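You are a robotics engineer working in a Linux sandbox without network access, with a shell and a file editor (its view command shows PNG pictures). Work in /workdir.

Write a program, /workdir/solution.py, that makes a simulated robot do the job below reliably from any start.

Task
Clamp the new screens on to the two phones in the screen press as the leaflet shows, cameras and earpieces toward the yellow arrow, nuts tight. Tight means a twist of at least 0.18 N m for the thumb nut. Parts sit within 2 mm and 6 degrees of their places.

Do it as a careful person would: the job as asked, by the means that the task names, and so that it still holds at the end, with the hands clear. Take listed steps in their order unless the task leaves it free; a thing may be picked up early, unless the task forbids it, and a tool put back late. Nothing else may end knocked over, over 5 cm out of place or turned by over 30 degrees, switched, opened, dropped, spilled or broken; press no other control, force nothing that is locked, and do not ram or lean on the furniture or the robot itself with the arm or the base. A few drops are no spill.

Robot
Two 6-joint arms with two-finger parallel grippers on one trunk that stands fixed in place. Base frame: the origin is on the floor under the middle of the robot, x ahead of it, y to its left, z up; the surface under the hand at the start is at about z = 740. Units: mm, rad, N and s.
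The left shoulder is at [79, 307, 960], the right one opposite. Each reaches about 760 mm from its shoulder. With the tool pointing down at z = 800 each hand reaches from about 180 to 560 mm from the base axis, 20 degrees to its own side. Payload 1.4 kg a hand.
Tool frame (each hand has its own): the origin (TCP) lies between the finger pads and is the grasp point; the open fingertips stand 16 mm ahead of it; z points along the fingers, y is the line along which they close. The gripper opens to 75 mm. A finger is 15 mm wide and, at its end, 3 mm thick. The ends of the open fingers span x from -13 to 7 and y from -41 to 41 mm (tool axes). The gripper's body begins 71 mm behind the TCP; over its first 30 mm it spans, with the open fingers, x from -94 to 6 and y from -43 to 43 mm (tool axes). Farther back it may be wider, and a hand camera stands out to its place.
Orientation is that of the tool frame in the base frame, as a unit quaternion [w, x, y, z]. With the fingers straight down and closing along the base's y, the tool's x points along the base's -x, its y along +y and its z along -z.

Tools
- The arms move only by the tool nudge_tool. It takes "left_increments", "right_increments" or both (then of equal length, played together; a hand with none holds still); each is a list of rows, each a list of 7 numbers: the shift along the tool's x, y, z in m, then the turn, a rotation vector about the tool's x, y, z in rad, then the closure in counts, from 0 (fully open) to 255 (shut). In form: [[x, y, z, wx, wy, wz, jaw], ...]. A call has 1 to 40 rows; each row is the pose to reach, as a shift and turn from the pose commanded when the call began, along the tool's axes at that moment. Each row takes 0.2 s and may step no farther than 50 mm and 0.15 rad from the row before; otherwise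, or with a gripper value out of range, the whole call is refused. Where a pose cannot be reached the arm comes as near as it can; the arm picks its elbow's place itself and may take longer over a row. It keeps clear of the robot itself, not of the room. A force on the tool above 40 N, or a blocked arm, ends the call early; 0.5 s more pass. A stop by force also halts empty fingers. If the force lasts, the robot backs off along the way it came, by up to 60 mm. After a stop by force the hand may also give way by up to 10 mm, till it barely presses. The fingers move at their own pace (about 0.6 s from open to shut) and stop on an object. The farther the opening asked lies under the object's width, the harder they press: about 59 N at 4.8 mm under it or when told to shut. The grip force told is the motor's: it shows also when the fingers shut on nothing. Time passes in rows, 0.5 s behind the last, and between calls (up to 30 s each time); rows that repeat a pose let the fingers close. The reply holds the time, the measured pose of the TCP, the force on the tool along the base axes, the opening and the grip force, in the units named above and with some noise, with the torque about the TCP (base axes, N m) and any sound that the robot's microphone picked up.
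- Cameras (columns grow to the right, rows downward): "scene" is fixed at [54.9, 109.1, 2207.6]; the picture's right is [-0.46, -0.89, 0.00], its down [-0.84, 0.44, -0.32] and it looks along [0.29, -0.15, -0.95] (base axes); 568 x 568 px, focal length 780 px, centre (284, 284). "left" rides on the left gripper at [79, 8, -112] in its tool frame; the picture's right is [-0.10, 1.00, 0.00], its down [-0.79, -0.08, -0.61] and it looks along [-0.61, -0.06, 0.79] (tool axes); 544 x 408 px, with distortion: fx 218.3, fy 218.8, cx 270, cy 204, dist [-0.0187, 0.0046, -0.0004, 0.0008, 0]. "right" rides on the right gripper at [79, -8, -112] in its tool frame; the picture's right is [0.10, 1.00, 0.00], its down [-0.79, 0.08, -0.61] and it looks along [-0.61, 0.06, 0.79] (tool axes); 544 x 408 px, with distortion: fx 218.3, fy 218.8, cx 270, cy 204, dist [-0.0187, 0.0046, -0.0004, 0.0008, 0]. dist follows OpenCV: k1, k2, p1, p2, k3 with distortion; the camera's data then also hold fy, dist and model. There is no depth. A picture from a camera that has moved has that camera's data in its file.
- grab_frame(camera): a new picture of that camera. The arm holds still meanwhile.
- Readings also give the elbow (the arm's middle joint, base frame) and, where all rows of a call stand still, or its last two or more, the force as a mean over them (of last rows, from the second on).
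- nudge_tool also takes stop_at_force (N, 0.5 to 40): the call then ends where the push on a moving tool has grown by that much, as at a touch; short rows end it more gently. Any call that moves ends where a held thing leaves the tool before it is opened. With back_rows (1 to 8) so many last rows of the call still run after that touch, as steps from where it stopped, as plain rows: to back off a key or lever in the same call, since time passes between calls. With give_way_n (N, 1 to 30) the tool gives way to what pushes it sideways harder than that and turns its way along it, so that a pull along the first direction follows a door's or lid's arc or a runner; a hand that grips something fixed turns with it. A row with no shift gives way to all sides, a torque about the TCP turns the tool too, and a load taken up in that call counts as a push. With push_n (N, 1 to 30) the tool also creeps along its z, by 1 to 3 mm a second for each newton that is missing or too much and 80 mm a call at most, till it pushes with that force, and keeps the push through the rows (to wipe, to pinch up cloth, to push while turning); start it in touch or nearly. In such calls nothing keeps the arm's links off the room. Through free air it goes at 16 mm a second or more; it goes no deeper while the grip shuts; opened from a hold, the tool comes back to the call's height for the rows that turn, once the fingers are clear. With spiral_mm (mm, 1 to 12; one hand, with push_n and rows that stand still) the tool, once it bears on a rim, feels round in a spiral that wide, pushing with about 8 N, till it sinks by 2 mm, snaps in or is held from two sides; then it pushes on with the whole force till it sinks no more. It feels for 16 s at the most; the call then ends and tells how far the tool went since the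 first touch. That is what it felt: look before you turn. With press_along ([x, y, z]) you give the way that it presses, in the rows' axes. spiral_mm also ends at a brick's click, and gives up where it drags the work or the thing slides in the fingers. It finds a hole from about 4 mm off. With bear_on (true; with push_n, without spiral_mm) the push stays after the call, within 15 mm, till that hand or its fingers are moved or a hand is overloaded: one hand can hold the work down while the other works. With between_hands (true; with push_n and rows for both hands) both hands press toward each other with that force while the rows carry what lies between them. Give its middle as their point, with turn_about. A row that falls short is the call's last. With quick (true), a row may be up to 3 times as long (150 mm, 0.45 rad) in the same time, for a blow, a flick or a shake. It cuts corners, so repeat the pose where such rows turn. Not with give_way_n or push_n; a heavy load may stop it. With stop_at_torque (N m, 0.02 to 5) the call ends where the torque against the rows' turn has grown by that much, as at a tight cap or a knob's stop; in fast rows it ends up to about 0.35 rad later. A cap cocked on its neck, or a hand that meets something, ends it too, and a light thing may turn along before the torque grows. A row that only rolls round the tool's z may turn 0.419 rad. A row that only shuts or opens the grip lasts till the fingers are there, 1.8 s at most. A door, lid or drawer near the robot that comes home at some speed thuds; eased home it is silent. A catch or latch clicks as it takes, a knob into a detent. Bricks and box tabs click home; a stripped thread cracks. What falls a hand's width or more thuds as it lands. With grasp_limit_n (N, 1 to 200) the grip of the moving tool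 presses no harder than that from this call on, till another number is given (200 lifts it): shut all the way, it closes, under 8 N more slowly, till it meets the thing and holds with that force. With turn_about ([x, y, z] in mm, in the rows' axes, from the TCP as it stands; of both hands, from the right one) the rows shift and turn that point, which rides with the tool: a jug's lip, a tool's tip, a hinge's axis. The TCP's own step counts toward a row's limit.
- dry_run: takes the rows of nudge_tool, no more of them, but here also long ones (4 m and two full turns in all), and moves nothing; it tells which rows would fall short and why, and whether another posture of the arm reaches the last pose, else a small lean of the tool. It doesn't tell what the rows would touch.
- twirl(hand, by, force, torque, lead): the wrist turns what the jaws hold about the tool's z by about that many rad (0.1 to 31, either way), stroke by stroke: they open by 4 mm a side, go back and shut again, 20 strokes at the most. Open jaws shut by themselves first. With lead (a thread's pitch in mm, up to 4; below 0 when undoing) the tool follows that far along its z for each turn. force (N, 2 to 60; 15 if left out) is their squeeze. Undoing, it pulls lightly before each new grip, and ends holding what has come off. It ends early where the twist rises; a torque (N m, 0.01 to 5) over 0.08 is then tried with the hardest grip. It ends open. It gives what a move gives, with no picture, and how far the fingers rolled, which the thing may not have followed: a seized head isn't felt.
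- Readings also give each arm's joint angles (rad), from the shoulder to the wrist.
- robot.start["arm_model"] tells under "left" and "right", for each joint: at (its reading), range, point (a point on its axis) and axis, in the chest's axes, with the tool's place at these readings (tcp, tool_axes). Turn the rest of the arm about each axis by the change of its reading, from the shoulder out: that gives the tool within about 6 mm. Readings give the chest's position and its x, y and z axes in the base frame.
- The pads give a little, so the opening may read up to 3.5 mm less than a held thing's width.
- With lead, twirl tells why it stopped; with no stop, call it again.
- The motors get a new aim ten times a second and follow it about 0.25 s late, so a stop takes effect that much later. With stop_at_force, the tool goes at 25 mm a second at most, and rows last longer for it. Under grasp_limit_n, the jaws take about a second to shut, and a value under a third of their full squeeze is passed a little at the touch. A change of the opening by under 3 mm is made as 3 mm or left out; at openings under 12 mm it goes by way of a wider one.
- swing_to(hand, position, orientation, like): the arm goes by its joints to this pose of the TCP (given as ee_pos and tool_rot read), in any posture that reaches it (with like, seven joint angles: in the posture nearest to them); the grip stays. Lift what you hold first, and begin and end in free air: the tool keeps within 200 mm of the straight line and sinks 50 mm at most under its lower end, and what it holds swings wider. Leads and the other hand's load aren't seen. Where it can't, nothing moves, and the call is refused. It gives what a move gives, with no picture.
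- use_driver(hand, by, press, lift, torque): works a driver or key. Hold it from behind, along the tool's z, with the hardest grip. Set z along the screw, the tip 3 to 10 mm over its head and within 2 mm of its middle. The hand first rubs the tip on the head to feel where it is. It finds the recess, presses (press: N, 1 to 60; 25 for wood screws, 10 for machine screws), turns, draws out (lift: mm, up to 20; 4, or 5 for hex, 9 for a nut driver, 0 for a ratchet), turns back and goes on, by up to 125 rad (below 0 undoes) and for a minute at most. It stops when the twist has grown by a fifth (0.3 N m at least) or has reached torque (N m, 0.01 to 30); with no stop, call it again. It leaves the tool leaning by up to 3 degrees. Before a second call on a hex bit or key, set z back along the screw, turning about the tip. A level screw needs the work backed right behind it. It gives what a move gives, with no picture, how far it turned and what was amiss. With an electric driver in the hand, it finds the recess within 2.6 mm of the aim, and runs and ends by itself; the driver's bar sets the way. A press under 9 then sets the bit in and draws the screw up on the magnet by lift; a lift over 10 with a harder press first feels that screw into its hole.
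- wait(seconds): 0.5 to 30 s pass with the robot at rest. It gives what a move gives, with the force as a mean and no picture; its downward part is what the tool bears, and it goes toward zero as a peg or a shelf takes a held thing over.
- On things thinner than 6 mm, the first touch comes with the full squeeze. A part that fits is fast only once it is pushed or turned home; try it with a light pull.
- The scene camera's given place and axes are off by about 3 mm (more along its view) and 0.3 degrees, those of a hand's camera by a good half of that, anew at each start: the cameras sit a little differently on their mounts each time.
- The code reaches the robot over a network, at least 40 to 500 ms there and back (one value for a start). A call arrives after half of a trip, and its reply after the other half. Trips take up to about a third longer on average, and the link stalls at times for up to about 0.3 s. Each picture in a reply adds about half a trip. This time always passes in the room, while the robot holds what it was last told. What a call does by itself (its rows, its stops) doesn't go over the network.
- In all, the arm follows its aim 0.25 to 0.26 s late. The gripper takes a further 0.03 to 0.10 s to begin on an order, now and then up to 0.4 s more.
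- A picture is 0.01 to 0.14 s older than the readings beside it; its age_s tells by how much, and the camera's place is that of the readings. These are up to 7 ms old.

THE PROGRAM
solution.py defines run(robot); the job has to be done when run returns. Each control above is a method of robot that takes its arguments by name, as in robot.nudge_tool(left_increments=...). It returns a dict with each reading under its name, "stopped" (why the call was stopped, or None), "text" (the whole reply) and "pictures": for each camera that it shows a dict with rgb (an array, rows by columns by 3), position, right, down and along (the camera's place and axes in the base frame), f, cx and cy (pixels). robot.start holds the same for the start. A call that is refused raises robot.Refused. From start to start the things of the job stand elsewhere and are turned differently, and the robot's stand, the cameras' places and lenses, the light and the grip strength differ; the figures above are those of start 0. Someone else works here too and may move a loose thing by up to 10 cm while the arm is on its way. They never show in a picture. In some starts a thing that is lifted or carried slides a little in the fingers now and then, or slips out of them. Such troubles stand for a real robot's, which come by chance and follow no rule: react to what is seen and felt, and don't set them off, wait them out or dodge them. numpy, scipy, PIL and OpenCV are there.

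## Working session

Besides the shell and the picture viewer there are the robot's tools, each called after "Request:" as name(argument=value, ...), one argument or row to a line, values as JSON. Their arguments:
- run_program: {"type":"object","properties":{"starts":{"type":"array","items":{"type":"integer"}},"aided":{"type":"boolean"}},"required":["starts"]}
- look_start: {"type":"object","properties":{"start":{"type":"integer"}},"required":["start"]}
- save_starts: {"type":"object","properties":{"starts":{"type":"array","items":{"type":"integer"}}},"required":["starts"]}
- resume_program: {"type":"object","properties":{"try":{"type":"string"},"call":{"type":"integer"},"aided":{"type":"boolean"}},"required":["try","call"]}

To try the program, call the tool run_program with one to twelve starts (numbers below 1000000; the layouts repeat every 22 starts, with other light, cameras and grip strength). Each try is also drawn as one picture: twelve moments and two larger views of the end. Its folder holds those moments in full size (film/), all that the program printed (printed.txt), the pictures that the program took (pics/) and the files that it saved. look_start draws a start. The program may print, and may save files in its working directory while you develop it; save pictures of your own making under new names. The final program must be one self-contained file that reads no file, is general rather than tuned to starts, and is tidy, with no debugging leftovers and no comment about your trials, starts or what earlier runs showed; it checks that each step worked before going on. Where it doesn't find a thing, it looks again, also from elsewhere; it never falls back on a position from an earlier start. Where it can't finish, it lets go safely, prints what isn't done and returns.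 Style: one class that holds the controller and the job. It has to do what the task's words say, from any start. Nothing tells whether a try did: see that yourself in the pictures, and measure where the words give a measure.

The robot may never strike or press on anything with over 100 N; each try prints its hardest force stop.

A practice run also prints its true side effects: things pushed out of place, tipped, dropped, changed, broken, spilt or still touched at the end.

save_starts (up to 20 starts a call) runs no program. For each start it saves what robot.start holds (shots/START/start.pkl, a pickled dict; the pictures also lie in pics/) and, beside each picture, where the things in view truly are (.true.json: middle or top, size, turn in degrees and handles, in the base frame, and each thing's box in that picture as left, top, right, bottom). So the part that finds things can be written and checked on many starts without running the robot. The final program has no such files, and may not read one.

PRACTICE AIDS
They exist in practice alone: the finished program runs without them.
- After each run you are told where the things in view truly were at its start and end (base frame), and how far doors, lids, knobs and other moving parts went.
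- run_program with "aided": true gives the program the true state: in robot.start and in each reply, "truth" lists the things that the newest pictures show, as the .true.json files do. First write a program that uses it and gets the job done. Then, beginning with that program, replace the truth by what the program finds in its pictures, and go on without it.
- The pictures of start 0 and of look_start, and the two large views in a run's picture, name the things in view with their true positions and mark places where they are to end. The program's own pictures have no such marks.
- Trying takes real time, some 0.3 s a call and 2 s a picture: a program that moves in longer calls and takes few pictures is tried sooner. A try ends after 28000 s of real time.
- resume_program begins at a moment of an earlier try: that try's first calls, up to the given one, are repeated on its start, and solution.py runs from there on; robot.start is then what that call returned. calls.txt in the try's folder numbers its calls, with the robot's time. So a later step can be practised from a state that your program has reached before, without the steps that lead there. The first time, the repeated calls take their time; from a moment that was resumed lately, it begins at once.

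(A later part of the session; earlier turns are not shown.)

Request:
run_program(
  starts=[133,134,138,144,146,103,104,106,107,108,110,113],
)

```text
start 133: the program ran to its end; ended at 1906 s after 712 calls; force stops 0; side effects: none; picture: runs/053_start133/film.png
truly, at the start (base frame, mm): screen press middle [402.0, -222.0, 781.0], turned -108.0 degrees; blue phone mould middle [486.0, -87.0, 760.0], turned -103.0 degrees; screenless blue phone middle [365.0, 64.0, 764.0], turned -109.0 degrees; black phone screen middle [509.0, 14.0, 762.0], turned -109.0 degrees; pressure pad middle [320.0, -35.0, 753.0], turned 78.0 degrees; pressure bar middle [199.0, -189.0, 755.0], turned -14.0 degrees; red phone mould middle [381.0, -387.0, 760.0], turned -105.0 degrees; screenless red phone middle [183.0, -513.0, 764.0], turned -93.0 degrees; white phone screen middle [335.0, -520.0, 762.0], turned -93.0 degrees; pressure pad middle [212.0, -352.0, 753.0], turned 71.0 degrees; pressure bar middle [263.0, -197.0, 755.0], turned -15.0 degrees; thumb nut middle [563.0, -258.0, 758.0], turned -25.0 degrees; thumb nut middle [601.0, -141.0, 758.0], turned 163.0 degrees; thumb nut middle [615.0, -437.0, 758.0], turned 153.0 degrees; thumb nut middle [521.0, -473.0, 758.0], turned -90.0 degrees; brown parts mat middle [437.0, 39.0, 755.0], turned -109.0 degrees
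truly, at the end (base frame, mm): screen press middle [402.0, -222.0, 781.0], turned -108.0 degrees; blue phone mould middle [416.0, -178.0, 774.0], turned -108.0 degrees; screenless blue phone middle [416.0, -178.0, 775.0], turned -108.0 degrees; black phone screen middle [416.0, -178.0, 780.0], turned -108.0 degrees; pressure pad middle [416.0, -178.0, 784.0], turned 72.0 degrees; pressure bar middle [389.0, -265.0, 793.0], turned -108.0 degrees; red phone mould middle [388.0, -266.0, 774.0], turned -108.0 degrees; screenless red phone middle [388.0, -265.0, 775.0], turned -108.0 degrees; white phone screen middle [388.0, -266.0, 780.0], turned -108.0 degrees; pressure pad middle [388.0, -266.0, 784.0], turned 72.0 degrees; pressure bar middle [416.0, -178.0, 793.0], turned -108.0 degrees; thumb nut middle [493.0, -203.0, 806.0], turned 135.0 degrees; thumb nut middle [340.0, -154.0, 806.0], turned 146.0 degrees; thumb nut middle [465.0, -290.0, 806.0], turned 88.0 degrees; thumb nut middle [312.0, -242.0, 806.0], turned 154.0 degrees; beige parts mat middle [259.0, -516.0, 755.0], turned -93.0 degrees
truly, parts that move: return box inner wall turns from 90 (shut) to 0 (open) degrees: 0 at the start, 0 to 0 on the way, 0 at the end; return box wall top turns from 90 (shut) to 0 (open) degrees: -0 at the start, -0 to -0 on the way, -0 at the end
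Trying again: stopped in row 6 (right hand): the held thing left the tool; the commanded pose is now the measured one.
Both screens are clamped on, and all four nuts are tight.

start 134: the program ran to its end; ended at 1836 s after 729 calls; force stops 0; side effects: none; picture: runs/053_start134/film.png
truly, at the start (base frame, mm): screen press middle [411.0, -141.0, 777.0], turned -94.0 degrees; blue phone mould middle [449.0, 20.0, 756.0], turned -94.0 degrees; screenless blue phone middle [284.0, 141.0, 760.0], turned -84.0 degrees; black phone screen middle [435.0, 158.0, 758.0], turned -84.0 degrees; pressure pad middle [274.0, 29.0, 749.0], turned -93.0 degrees; pressure bar middle [206.0, -111.0, 751.0], turned -7.0 degrees; red phone mould middle [436.0, -286.0, 756.0], turned -91.0 degrees; screenless red phone middle [300.0, -415.0, 760.0], turned -96.0 degrees; white phone screen middle [452.0, -431.0, 758.0], turned -96.0 degrees; pressure pad middle [263.0, -320.0, 749.0], turned -93.0 degrees; pressure bar middle [266.0, -136.0, 751.0], turned -3.0 degrees; thumb nut middle [558.0, -65.0, 754.0], turned -65.0 degrees; thumb nut middle [564.0, -147.0, 754.0], turned -59.0 degrees; thumb nut middle [645.0, 123.0, 754.0], turned 75.0 degrees; thumb nut middle [549.0, -222.0, 754.0], turned -84.0 degrees; beige parts mat middle [376.0, -423.0, 751.0], turned -96.0 degrees
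truly, at the end (base frame, mm): screen press middle [411.0, -141.0, 777.0], turned -94.0 degrees; blue phone mould middle [414.0, -96.0, 770.0], turned -95.0 degrees; screenless blue phone middle [414.0, -96.0, 771.0], turned -95.0 degrees; black phone screen middle [414.0, -96.0, 775.0], turned -95.0 degrees; pressure pad middle [414.0, -95.0, 780.0], turned -94.0 degrees; pressure bar middle [414.0, -95.0, 788.0], turned -94.0 degrees; red phone mould middle [407.0, -188.0, 770.0], turned -94.0 degrees; screenless red phone middle [407.0, -187.0, 771.0], turned -94.0 degrees; white phone screen middle [407.0, -187.0, 775.0], turned -94.0 degrees; pressure pad middle [407.0, -187.0, 780.0], turned -94.0 degrees; pressure bar middle [407.0, -187.0, 788.0], turned 86.0 degrees; thumb nut middle [494.0, -102.0, 801.0], turned -119.0 degrees; thumb nut middle [328.0, -181.0, 801.0], turned 1.0 degrees; thumb nut middle [335.0, -90.0, 801.0], turned 50.0 degrees; thumb nut middle [487.0, -193.0, 801.0], turned 102.0 degrees; beige parts mat middle [376.0, -423.0, 751.0], turned -96.0 degrees
truly, parts that move: return box right front ear turns from 90 (shut) to 0 (open) degrees: 0 at the start, 0 to 0 on the way, 0 at the end; return box right side turns from 90 (shut) to 0 (open) degrees: 0 at the start, 0 to 0 on the way, 0 at the end; return box front wall turns from 90 (shut) to 0 (open) degrees: -0 at the start, -0 to -0 on the way, -0 at the end
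Trying again: stopped in row 6 (right hand): the held thing left the tool; the commanded pose is now the measured one.
Trying again: stopped in row 18 (right hand): the held thing left the tool; the commanded pose is now the measured one.
Trying again: the bar is not where it was.
Both screens are clamped on, and all four nuts are tight.

start 138: the program ran to its end; ended at 1212 s after 553 calls; force stops 0; side effects: none; picture: runs/053_start138/film.png
truly, at the start (base frame, mm): screen press middle [420.0, -162.0, 775.0], turned -8.0 degrees; blue phone mould middle [502.0, -5.0, 754.0], turned -96.0 degrees; screenless blue phone middle [417.0, 127.0, 758.0], turned -90.0 degrees; black phone screen middle [569.0, 128.0, 756.0], turned -90.0 degrees; pressure pad middle [314.0, 19.0, 747.0], turned -112.0 degrees; pressure bar middle [203.0, -136.0, 749.0], turned -1.0 degrees; red phone mould middle [419.0, -314.0, 754.0], turned -99.0 degrees; screenless red phone middle [247.0, -412.0, 758.0], turned -98.0 degrees; white phone screen middle [398.0, -434.0, 756.0], turned -98.0 degrees; pressure pad middle [221.0, -281.0, 747.0], turned -98.0 degrees; pressure bar middle [291.0, -128.0, 749.0], turned -1.0 degrees; thumb nut middle [579.0, -104.0, 752.0], turned -106.0 degrees; thumb nut middle [547.0, -174.0, 752.0], turned -90.0 degrees; thumb nut middle [560.0, -322.0, 752.0], turned -163.0 degrees; thumb nut middle [439.0, -530.0, 752.0], turned 34.0 degrees; beige parts mat middle [322.0, -423.0, 749.0], turned -98.0 degrees
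truly, at the end (base frame, mm): screen press middle [420.0, -163.0, 775.0], turned -8.0 degrees; blue phone mould middle [374.0, -156.0, 768.0], turned -8.0 degrees; screenless blue phone middle [402.0, -190.0, 778.0], turned -13.0 degrees; black phone screen middle [409.0, -174.0, 779.0], turned -11.0 degrees; pressure pad middle [314.0, 19.0, 747.0], turned -112.0 degrees; pressure bar middle [203.0, -136.0, 749.0], turned -1.0 degrees; red phone mould middle [466.0, -169.0, 768.0], turned -8.0 degrees; screenless red phone middle [466.0, -169.0, 769.0], turned -8.0 degrees; white phone screen middle [466.0, -170.0, 774.0], turned -8.0 degrees; pressure pad middle [221.0, -281.0, 747.0], turned -98.0 degrees; pressure bar middle [291.0, -128.0, 749.0], turned -1.0 degrees; thumb nut middle [579.0, -104.0, 752.0], turned -106.0 degrees; thumb nut middle [547.0, -174.0, 752.0], turned -90.0 degrees; thumb nut middle [560.0, -322.0, 752.0], turned -163.0 degrees; thumb nut middle [439.0, -530.0, 752.0], turned 34.0 degrees; beige parts mat middle [323.0, -426.0, 749.0], turned -99.0 degrees
truly, parts that move: return box right front ear turns from 90 (shut) to 0 (open) degrees: 0 at the start, 0 to 0 on the way, 0 at the end
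Trying again: the red mould is not where it was.
Trying again: the right hand did not settle.
Trying again: the black screen is not where it was.
Trying again: stopped in row 16 (right hand): the held thing left the tool; the commanded pose is now the measured one.
Trying again: stopped in row 4 (right hand): the held thing left the tool; the commanded pose is now the measured one.
Trying again: the fingers missed the black screen.
Trying again: the black screen is not where it was.
Trying again: the fingers missed the black screen.
Trying again: the earpiece is at the other end.
Trying again: the earpiece is at the other end.
Giving up: the earpiece is at the other end.
Not in place: pad, pad, black screen, bar, bar, nut, nut, nut, nut
Nuts that are not tight: 4

start 144: the program ran to its end; ended at 1771 s after 685 calls; force stops 0; side effects: none; picture: runs/053_start144/film.png
truly, at the start (base frame, mm): screen press middle [392.0, -173.0, 766.0], turned -103.0 degrees; blue phone mould middle [459.0, -11.0, 745.0], turned -84.0 degrees; screenless blue phone middle [310.0, 146.0, 749.0], turned -93.0 degrees; black phone screen middle [462.0, 138.0, 747.0], turned -93.0 degrees; pressure pad middle [284.0, 39.0, 738.0], turned 84.0 degrees; pressure bar middle [193.0, -131.0, 740.0], turned -6.0 degrees; red phone mould middle [461.0, -357.0, 745.0], turned 78.0 degrees; screenless red phone middle [285.0, -445.0, 749.0], turned -95.0 degrees; white phone screen middle [436.0, -459.0, 747.0], turned -95.0 degrees; pressure pad middle [238.0, -308.0, 738.0], turned -100.0 degrees; pressure bar middle [254.0, -150.0, 740.0], turned -9.0 degrees; thumb nut middle [585.0, 91.0, 743.0], turned -99.0 degrees; thumb nut middle [573.0, -149.0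, 743.0], turned 171.0 degrees; thumb nut middle [529.0, -211.0, 743.0], turned 148.0 degrees; thumb nut middle [531.0, -270.0, 743.0], turned -103.0 degrees; brown parts mat middle [386.0, 142.0, 740.0], turned -93.0 degrees
truly, at the end (base frame, mm): screen press middle [392.0, -173.0, 766.0], turned -103.0 degrees; blue phone mould middle [402.0, -128.0, 759.0], turned -102.0 degrees; screenless blue phone middle [401.0, -128.0, 760.0], turned -103.0 degrees; black phone screen middle [402.0, -128.0, 764.0], turned -102.0 degrees; pressure pad middle [402.0, -127.0, 769.0], turned 78.0 degrees; pressure bar middle [402.0, -128.0, 777.0], turned -103.0 degrees; red phone mould middle [382.0, -218.0, 759.0], turned 77.0 degrees; screenless red phone middle [382.0, -218.0, 760.0], turned -103.0 degrees; white phone screen middle [382.0, -219.0, 764.0], turned -103.0 degrees; pressure pad middle [382.0, -218.0, 769.0], turned -102.0 degrees; pressure bar middle [382.0, -218.0, 777.0], turned -103.0 degrees; thumb nut middle [324.0, -111.0, 791.0], turned -128.0 degrees; thumb nut middle [480.0, -146.0, 790.0], turned 88.0 degrees; thumb nut middle [304.0, -201.0, 791.0], turned 52.0 degrees; thumb nut middle [460.0, -235.0, 790.0], turned 90.0 degrees; return box right front ear middle [335.0, 394.0, 736.0], turned to 0.0 degrees (shut 90.0, open 0.0)
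truly, parts that move: return box right front ear turns from 90 (shut) to 0 (open) degrees: 0 at the start, 0 to 0 on the way, 0 at the end
Trying again: the nut is not where it was.
Both screens are clamped on, and all four nuts are tight.

start 146: the program ran to its end; ended at 2085 s after 774 calls; force stops 0; side effects: none; picture: runs/053_start146/film.png
truly, at the start (base frame, mm): screen press middle [484.0, -128.0, 765.0], turned -101.0 degrees; blue phone mould middle [574.0, 43.0, 744.0], turned -111.0 degrees; screenless blue phone middle [486.0, 191.0, 748.0], turned -98.0 degrees; black phone screen middle [637.0, 169.0, 746.0], turned -98.0 degrees; pressure pad middle [365.0, 85.0, 737.0], turned -72.0 degrees; pressure bar middle [297.0, -122.0, 739.0], turned 173.0 degrees; red phone mould middle [527.0, -290.0, 744.0], turned -92.0 degrees; screenless red phone middle [311.0, -401.0, 748.0], turned -94.0 degrees; white phone screen middle [463.0, -411.0, 746.0], turned -94.0 degrees; pressure pad middle [301.0, -293.0, 737.0], turned -92.0 degrees; pressure bar middle [347.0, -106.0, 739.0], turned -5.0 degrees; thumb nut middle [674.0, -56.0, 742.0], turned -102.0 degrees; thumb nut middle [650.0, -113.0, 742.0], turned -116.0 degrees; thumb nut middle [629.0, -189.0, 742.0], turned -117.0 degrees; thumb nut middle [587.0, -438.0, 742.0], turned -16.0 degrees; return box right front ear middle [411.0, 428.0, 735.0], turned to 0.0 degrees (shut 90.0, open 0.0)
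truly, at the end (base frame, mm): screen press middle [484.0, -128.0, 765.0], turned -101.0 degrees; blue phone mould middle [492.0, -82.0, 758.0], turned -101.0 degrees; screenless blue phone middle [492.0, -82.0, 759.0], turned -101.0 degrees; black phone screen middle [492.0, -83.0, 763.0], turned -101.0 degrees; pressure pad middle [492.0, -82.0, 768.0], turned -101.0 degrees; pressure bar middle [475.0, -173.0, 776.0], turned 79.0 degrees; red phone mould middle [475.0, -174.0, 758.0], turned -101.0 degrees; screenless red phone middle [475.0, -174.0, 759.0], turned -101.0 degrees; white phone screen middle [475.0, -174.0, 763.0], turned -101.0 degrees; pressure pad middle [475.0, -174.0, 768.0], turned -101.0 degrees; pressure bar middle [492.0, -83.0, 776.0], turned -101.0 degrees; thumb nut middle [414.0, -68.0, 789.0], turned -131.0 degrees; thumb nut middle [571.0, -98.0, 789.0], turned 160.0 degrees; thumb nut middle [554.0, -188.0, 789.0], turned 144.0 degrees; thumb nut middle [397.0, -158.0, 789.0], turned -19.0 degrees; beige parts mat middle [387.0, -406.0, 739.0], turned -94.0 degrees
truly, parts that move: return box right front ear turns from 90 (shut) to 0 (open) degrees: 0 at the start, 0 to 0 on the way, 0 at the end
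Trying again: the bar is not where it was.
Both screens are clamped on, and all four nuts are tight.

start 103: the program ran to its end; ended at 2240 s after 906 calls; force stops 0; side effects: none; picture: runs/053_start103/film.png
truly, at the start (base frame, mm): screen press middle [475.0, -49.0, 771.0], turned -90.0 degrees; blue phone mould middle [521.0, 110.0, 750.0], turned -93.0 degrees; screenless blue phone middle [382.0, 277.0, 754.0], turned -110.0 degrees; black phone screen middle [525.0, 224.0, 752.0], turned -110.0 degrees; pressure pad middle [330.0, 119.0, 743.0], turned -95.0 degrees; pressure bar middle [275.0, -40.0, 745.0], turned -2.0 degrees; red phone mould middle [527.0, -216.0, 750.0], turned -88.0 degrees; screenless red phone middle [320.0, -332.0, 754.0], turned -89.0 degrees; white phone screen middle [472.0, -330.0, 752.0], turned -89.0 degrees; pressure pad middle [324.0, -199.0, 743.0], turned -101.0 degrees; pressure bar middle [333.0, -35.0, 745.0], turned -1.0 degrees; thumb nut middle [655.0, 42.0, 748.0], turned -87.0 degrees; thumb nut middle [719.0, 137.0, 748.0], turned 91.0 degrees; thumb nut middle [633.0, -14.0, 748.0], turned 169.0 degrees; thumb nut middle [599.0, -313.0, 748.0], turned -168.0 degrees; brown parts mat middle [454.0, 251.0, 745.0], turned -110.0 degrees
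truly, at the end (base frame, mm): screen press middle [475.0, -49.0, 771.0], turned -90.0 degrees; blue phone mould middle [475.0, -3.0, 764.0], turned -90.0 degrees; screenless blue phone middle [474.0, -2.0, 765.0], turned -90.0 degrees; black phone screen middle [475.0, -3.0, 769.0], turned -90.0 degrees; pressure pad middle [475.0, -3.0, 774.0], turned -90.0 degrees; pressure bar middle [475.0, -95.0, 782.0], turned -90.0 degrees; red phone mould middle [475.0, -95.0, 764.0], turned -90.0 degrees; screenless red phone middle [475.0, -95.0, 765.0], turned -90.0 degrees; white phone screen middle [475.0, -95.0, 769.0], turned -90.0 degrees; pressure pad middle [475.0, -95.0, 774.0], turned -90.0 degrees; pressure bar middle [475.0, -3.0, 782.0], turned -90.0 degrees; thumb nut middle [555.0, -3.0, 795.0], turned -132.0 degrees; thumb nut middle [395.0, -4.0, 795.0], turned 71.0 degrees; thumb nut middle [556.0, -95.0, 795.0], turned 60.0 degrees; thumb nut middle [396.0, -96.0, 796.0], turned 92.0 degrees; green cable box middle [379.0, 412.0, 752.0], turned -96.0 degrees
Trying again: the blue mould is not where it was.
Trying again: stopped in row 14 (right hand): the held thing left the tool; the commanded pose is now the measured one.
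Trying again: stopped in row 12 (right hand): the held thing left the tool; the commanded pose is now the measured one.
Both screens are clamped on, and all four nuts are tight.

start 104: the program ran to its end; ended at 1784 s after 747 calls; force stops 0; side effects: none; picture: runs/053_start104/film.png
truly, at the start (base frame, mm): screen press middle [421.0, 45.0, 766.0], turned -85.0 degrees; blue phone mould middle [440.0, 220.0, 745.0], turned -82.0 degrees; screenless blue phone middle [307.0, 327.0, 749.0], turned -90.0 degrees; black phone screen middle [459.0, 327.0, 747.0], turned -90.0 degrees; pressure pad middle [266.0, 196.0, 738.0], turned -100.0 degrees; pressure bar middle [224.0, 14.0, 739.0], turned -4.0 degrees; red phone mould middle [520.0, -332.0, 745.0], turned -94.0 degrees; screenless red phone middle [323.0, -233.0, 749.0], turned -86.0 degrees; white phone screen middle [475.0, -222.0, 747.0], turned -86.0 degrees; pressure pad middle [298.0, -139.0, 738.0], turned -88.0 degrees; pressure bar middle [282.0, 34.0, 739.0], turned 4.0 degrees; thumb nut middle [566.0, 129.0, 742.0], turned -45.0 degrees; thumb nut middle [462.0, -139.0, 742.0], turned -165.0 degrees; thumb nut middle [601.0, -22.0, 742.0], turned -90.0 degrees; thumb nut middle [593.0, -78.0, 742.0], turned -159.0 degrees; beige parts mat middle [399.0, -228.0, 740.0], turned -86.0 degrees
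truly, at the end (base frame, mm): screen press middle [421.0, 45.0, 766.0], turned -85.0 degrees; blue phone mould middle [417.0, 91.0, 759.0], turned -85.0 degrees; screenless blue phone middle [417.0, 91.0, 760.0], turned -85.0 degrees; black phone screen middle [417.0, 91.0, 764.0], turned -85.0 degrees; pressure pad middle [417.0, 92.0, 769.0], turned -85.0 degrees; pressure bar middle [424.0, -1.0, 777.0], turned -85.0 degrees; red phone mould middle [425.0, -1.0, 759.0], turned -85.0 degrees; screenless red phone middle [425.0, -1.0, 760.0], turned -85.0 degrees; white phone screen middle [425.0, -1.0, 764.0], turned -85.0 degrees; pressure pad middle [425.0, -1.0, 769.0], turned -85.0 degrees; pressure bar middle [416.0, 91.0, 777.0], turned 95.0 degrees; thumb nut middle [496.0, 98.0, 790.0], turned -75.0 degrees; thumb nut middle [345.0, -8.0, 790.0], turned 179.0 degrees; thumb nut middle [505.0, 7.0, 790.0], turned -174.0 degrees; thumb nut middle [337.0, 83.0, 790.0], turned -177.0 degrees; green cable box middle [272.0, 485.0, 746.0], turned -89.0 degrees
Both screens are clamped on, and all four nuts are tight.

start 106: the program ran to its end; ended at 1910 s after 719 calls; force stops 0; side effects: none; picture: runs/053_start106/film.png
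truly, at the start (base frame, mm): screen press middle [433.0, -213.0, 761.0], turned -100.0 degrees; blue phone mould middle [507.0, -56.0, 741.0], turned -99.0 degrees; screenless blue phone middle [449.0, 67.0, 744.0], turned -102.0 degrees; black phone screen middle [598.0, 36.0, 742.0], turned -102.0 degrees; pressure pad middle [333.0, -24.0, 734.0], turned -111.0 degrees; pressure bar middle [239.0, -182.0, 735.0], turned -14.0 degrees; red phone mould middle [417.0, -378.0, 741.0], turned -107.0 degrees; screenless red phone middle [289.0, -491.0, 744.0], turned -112.0 degrees; white phone screen middle [430.0, -549.0, 742.0], turned -112.0 degrees; pressure pad middle [229.0, -344.0, 734.0], turned -99.0 degrees; pressure bar middle [294.0, -179.0, 735.0], turned -14.0 degrees; thumb nut middle [586.0, -291.0, 738.0], turned -103.0 degrees; thumb nut middle [554.0, -383.0, 738.0], turned 158.0 degrees; thumb nut middle [590.0, -188.0, 738.0], turned 16.0 degrees; thumb nut middle [593.0, -243.0, 738.0], turned -100.0 degrees; beige parts mat middle [359.0, -520.0, 736.0], turned -112.0 degrees
truly, at the end (base frame, mm): screen press middle [432.0, -213.0, 761.0], turned -100.0 degrees; blue phone mould middle [440.0, -167.0, 755.0], turned -101.0 degrees; screenless blue phone middle [440.0, -167.0, 755.0], turned -101.0 degrees; black phone screen middle [441.0, -167.0, 760.0], turned -100.0 degrees; pressure pad middle [440.0, -167.0, 765.0], turned 79.0 degrees; pressure bar middle [424.0, -258.0, 773.0], turned -100.0 degrees; red phone mould middle [423.0, -258.0, 755.0], turned -100.0 degrees; screenless red phone middle [423.0, -258.0, 755.0], turned -101.0 degrees; white phone screen middle [424.0, -258.0, 760.0], turned -101.0 degrees; pressure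 pad middle [424.0, -258.0, 765.0], turned -100.0 degrees; pressure bar middle [440.0, -167.0, 773.0], turned -100.0 degrees; thumb nut middle [503.0, -272.0, 786.0], turned -58.0 degrees; thumb nut middle [345.0, -243.0, 786.0], turned 28.0 degrees; thumb nut middle [519.0, -182.0, 786.0], turned -84.0 degrees; thumb nut middle [362.0, -153.0, 786.0], turned -112.0 degrees; beige parts mat middle [359.0, -520.0, 736.0], turned -112.0 degrees
truly, parts that move: return box inner wall turns from 90 (shut) to 0 (open) degrees: 0 at the start, 0 to 0 on the way, 0 at the end
Trying again: the pad is not where it was.
Both screens are clamped on, and all four nuts are tight.

start 107: the program ran to its end; ended at 2211 s after 766 calls; force stops 0; side effects: none; picture: runs/053_start107/film.png
truly, at the start (base frame, mm): screen press middle [457.0, -84.0, 768.0], turned -93.0 degrees; blue phone mould middle [520.0, 76.0, 748.0], turned -94.0 degrees; screenless blue phone middle [379.0, 243.0, 751.0], turned -109.0 degrees; black phone screen middle [522.0, 193.0, 749.0], turned -109.0 degrees; pressure pad middle [347.0, 99.0, 741.0], turned -101.0 degrees; pressure bar middle [274.0, -46.0, 742.0], turned -3.0 degrees; red phone mould middle [480.0, -240.0, 748.0], turned -101.0 degrees; screenless red phone middle [378.0, -353.0, 751.0], turned -106.0 degrees; white phone screen middle [523.0, -396.0, 749.0], turned -106.0 degrees; pressure pad middle [278.0, -216.0, 741.0], turned -91.0 degrees; pressure bar middle [323.0, -65.0, 742.0], turned -6.0 degrees; thumb nut middle [663.0, 181.0, 745.0], turned 149.0 degrees; thumb nut middle [650.0, -17.0, 745.0], turned 61.0 degrees; thumb nut middle [593.0, -133.0, 745.0], turned -75.0 degrees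; thumb nut middle [613.0, -216.0, 745.0], turned 178.0 degrees; brown parts mat middle [451.0, 218.0, 743.0], turned -109.0 degrees
truly, at the end (base frame, mm): screen press middle [457.0, -84.0, 768.0], turned -93.0 degrees; blue phone mould middle [458.0, -38.0, 762.0], turned -93.0 degrees; screenless blue phone middle [459.0, -39.0, 762.0], turned -93.0 degrees; black phone screen middle [458.0, -39.0, 767.0], turned -93.0 degrees; pressure pad middle [458.0, -39.0, 771.0], turned -93.0 degrees; pressure bar middle [458.0, -39.0, 780.0], turned -93.0 degrees; red phone mould middle [454.0, -131.0, 762.0], turned -93.0 degrees; screenless red phone middle [454.0, -131.0, 762.0], turned -93.0 degrees; white phone screen middle [454.0, -131.0, 767.0], turned -93.0 degrees; pressure pad middle [454.0, -131.0, 771.0], turned -93.0 degrees; pressure bar middle [454.0, -130.0, 780.0], turned -93.0 degrees; thumb nut middle [379.0, -35.0, 793.0], turned 137.0 degrees; thumb nut middle [539.0, -42.0, 793.0], turned 7.0 degrees; thumb nut middle [534.0, -134.0, 793.0], turned -174.0 degrees; thumb nut middle [375.0, -127.0, 793.0], turned 163.0 degrees; green cable box middle [394.0, 380.0, 749.0], turned -99.0 degrees
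Trying again: the red mould is not where it was.
Both screens are clamped on, and all four nuts are tight.

start 108: the program ran to its end; ended at 1895 s after 769 calls; force stops 0; side effects: none; picture: runs/053_start108/film.png
truly, at the start (base frame, mm): screen press middle [451.0, -39.0, 770.0], turned -80.0 degrees; blue phone mould middle [470.0, 140.0, 749.0], turned -87.0 degrees; screenless blue phone middle [273.0, 226.0, 753.0], turned -81.0 degrees; black phone screen middle [423.0, 250.0, 751.0], turned -81.0 degrees; pressure pad middle [285.0, 79.0, 742.0], turned 93.0 degrees; pressure bar middle [251.0, -89.0, 744.0], turned 16.0 degrees; red phone mould middle [538.0, -170.0, 749.0], turned -79.0 degrees; screenless red phone middle [388.0, -385.0, 753.0], turned -66.0 degrees; white phone screen middle [527.0, -323.0, 751.0], turned -66.0 degrees; pressure pad middle [332.0, -224.0, 742.0], turned -77.0 degrees; pressure bar middle [311.0, -64.0, 744.0], turned 10.0 degrees; thumb nut middle [577.0, 14.0, 747.0], turned -179.0 degrees; thumb nut middle [595.0, -47.0, 747.0], turned -79.0 degrees; thumb nut middle [636.0, -87.0, 747.0], turned 12.0 degrees; green cable box middle [256.0, 384.0, 751.0], turned -83.0 degrees; return box right side middle [306.0, 493.0, 740.0], turned to 0.0 degrees (shut 90.0, open 0.0)
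truly, at the end (base frame, mm): screen press middle [451.0, -39.0, 770.0], turned -80.0 degrees; blue phone mould middle [443.0, 6.0, 763.0], turned -80.0 degrees; screenless blue phone middle [443.0, 7.0, 764.0], turned -80.0 degrees; black phone screen middle [443.0, 6.0, 769.0], turned -80.0 degrees; pressure pad middle [443.0, 6.0, 773.0], turned 100.0 degrees; pressure bar middle [459.0, -84.0, 782.0], turned -80.0 degrees; red phone mould middle [459.0, -85.0, 763.0], turned -80.0 degrees; screenless red phone middle [459.0, -85.0, 764.0], turned -80.0 degrees; white phone screen middle [459.0, -85.0, 769.0], turned -80.0 degrees; pressure pad middle [458.0, -85.0, 773.0], turned -80.0 degrees; pressure bar middle [443.0, 7.0, 782.0], turned 100.0 degrees; thumb nut middle [365.0, -7.0, 795.0], turned -57.0 degrees; thumb nut middle [522.0, 20.0, 795.0], turned 154.0 degrees; thumb nut middle [538.0, -71.0, 795.0], turned -173.0 degrees; thumb nut middle [381.0, -98.0, 795.0], turned -18.0 degrees; green cable box middle [256.0, 384.0, 751.0], turned -83.0 degrees
truly, parts that move: return box right side turns from 90 (shut) to 0 (open) degrees: 0 at the start, 0 to 0 on the way, 0 at the end; return box right front ear turns from 90 (shut) to 0 (open) degrees: 0 at the start, 0 to 0 on the way, 0 at the end
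Both screens are clamped on, and all four nuts are tight.

start 110: the program ran to its end; ended at 2023 s after 778 calls; force stops 0; side effects: none; picture: runs/053_start110/film.png
truly, at the start (base frame, mm): screen press middle [492.0, -148.0, 768.0], turned -97.0 degrees; blue phone mould middle [515.0, 20.0, 747.0], turned -92.0 degrees; screenless blue phone middle [349.0, 159.0, 751.0], turned -87.0 degrees; black phone screen middle [501.0, 168.0, 749.0], turned -87.0 degrees; pressure pad middle [340.0, 21.0, 740.0], turned -85.0 degrees; pressure bar middle [278.0, -133.0, 742.0], turned 0.0 degrees; red phone mould middle [524.0, -315.0, 747.0], turned -98.0 degrees; screenless red phone middle [429.0, -431.0, 751.0], turned -102.0 degrees; white phone screen middle [578.0, -463.0, 749.0], turned -102.0 degrees; pressure pad middle [341.0, -296.0, 740.0], turned -81.0 degrees; pressure bar middle [333.0, -136.0, 742.0], turned -3.0 degrees; thumb nut middle [665.0, 45.0, 745.0], turned -115.0 degrees; thumb nut middle [646.0, -8.0, 745.0], turned -46.0 degrees; thumb nut middle [664.0, -205.0, 745.0], turned 51.0 degrees; thumb nut middle [657.0, -312.0, 745.0], turned 178.0 degrees; return box right front ear middle [368.0, 414.0, 738.0], turned to 0.0 degrees (shut 90.0, open 0.0)
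truly, at the end (base frame, mm): screen press middle [492.0, -148.0, 768.0], turned -97.0 degrees; blue phone mould middle [496.0, -103.0, 761.0], turned -97.0 degrees; screenless blue phone middle [496.0, -103.0, 762.0], turned -97.0 degrees; black phone screen middle [496.0, -103.0, 767.0], turned -97.0 degrees; pressure pad middle [496.0, -103.0, 771.0], turned -97.0 degrees; pressure bar middle [486.0, -194.0, 780.0], turned -97.0 degrees; red phone mould middle [486.0, -194.0, 761.0], turned -97.0 degrees; screenless red phone middle [486.0, -194.0, 762.0], turned -97.0 degrees; white phone screen middle [486.0, -194.0, 767.0], turned -97.0 degrees; pressure pad middle [486.0, -194.0, 771.0], turned -97.0 degrees; pressure bar middle [497.0, -103.0, 780.0], turned -97.0 degrees; thumb nut middle [418.0, -93.0, 793.0], turned -148.0 degrees; thumb nut middle [577.0, -112.0, 793.0], turned -89.0 degrees; thumb nut middle [566.0, -203.0, 793.0], turned -39.0 degrees; thumb nut middle [407.0, -185.0, 793.0], turned 146.0 degrees; return box right front ear middle [368.0, 414.0, 738.0], turned to 0.0 degrees (shut 90.0, open 0.0)
truly, parts that move: return box right front ear turns from 90 (shut) to 0 (open) degrees: 0 at the start, 0 to 0 on the way, 0 at the end
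Both screens are clamped on, and all four nuts are tight.

start 113: the program ran to its end; ended at 2293 s after 839 calls; force stops 0; side effects: none; picture: runs/053_start113/film.png
truly, at the start (base frame, mm): screen press middle [451.0, -200.0, 768.0], turned -102.0 degrees; blue phone mould middle [542.0, -54.0, 747.0], turned -114.0 degrees; screenless blue phone middle [463.0, 112.0, 751.0], turned -104.0 degrees; black phone screen middle [610.0, 74.0, 749.0], turned -104.0 degrees; pressure pad middle [339.0, -16.0, 740.0], turned -80.0 degrees; pressure bar middle [256.0, -164.0, 742.0], turned -11.0 degrees; red phone mould middle [461.0, -355.0, 747.0], turned -96.0 degrees; screenless red phone middle [256.0, -436.0, 751.0], turned -103.0 degrees; white phone screen middle [404.0, -469.0, 749.0], turned -103.0 degrees; pressure pad middle [252.0, -325.0, 740.0], turned -108.0 degrees; pressure bar middle [311.0, -172.0, 742.0], turned -8.0 degrees; thumb nut middle [606.0, -213.0, 745.0], turned 142.0 degrees; thumb nut middle [596.0, -343.0, 745.0], turned -91.0 degrees; thumb nut middle [584.0, -288.0, 745.0], turned -136.0 degrees; thumb nut middle [541.0, -468.0, 745.0], turned -62.0 degrees; beige parts mat middle [330.0, -452.0, 742.0], turned -103.0 degrees
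truly, at the end (base frame, mm): screen press middle [451.0, -200.0, 768.0], turned -102.0 degrees; blue phone mould middle [460.0, -155.0, 761.0], turned -103.0 degrees; screenless blue phone middle [460.0, -155.0, 762.0], turned -103.0 degrees; black phone screen middle [460.0, -155.0, 766.0], turned -103.0 degrees; pressure pad middle [460.0, -155.0, 771.0], turned -103.0 degrees; pressure bar middle [441.0, -246.0, 779.0], turned -102.0 degrees; red phone mould middle [441.0, -246.0, 761.0], turned -102.0 degrees; screenless red phone middle [441.0, -246.0, 762.0], turned -102.0 degrees; white phone screen middle [441.0, -245.0, 766.0], turned -103.0 degrees; pressure pad middle [441.0, -245.0, 771.0], turned -102.0 degrees; pressure bar middle [461.0, -156.0, 779.0], turned -102.0 degrees; thumb nut middle [539.0, -172.0, 792.0], turned 56.0 degrees; thumb nut middle [520.0, -262.0, 792.0], turned 179.0 degrees; thumb nut middle [383.0, -139.0, 792.0], turned -35.0 degrees; thumb nut middle [363.0, -228.0, 792.0], turned 33.0 degrees; beige parts mat middle [330.0, -452.0, 742.0], turned -103.0 degrees
truly, parts that move: return box inner wall turns from 90 (shut) to 0 (open) degrees: 0 at the start, 0 to 0 on the way, 0 at the end; return box right front ear turns from 90 (shut) to 0 (open) degrees: 0 at the start, 0 to 0 on the way, 0 at the end
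Trying again: the blue phone has shifted in the fingers.
Trying again: the blue phone has shifted in the fingers.
Both screens are clamped on, and all four nuts are tight.
```

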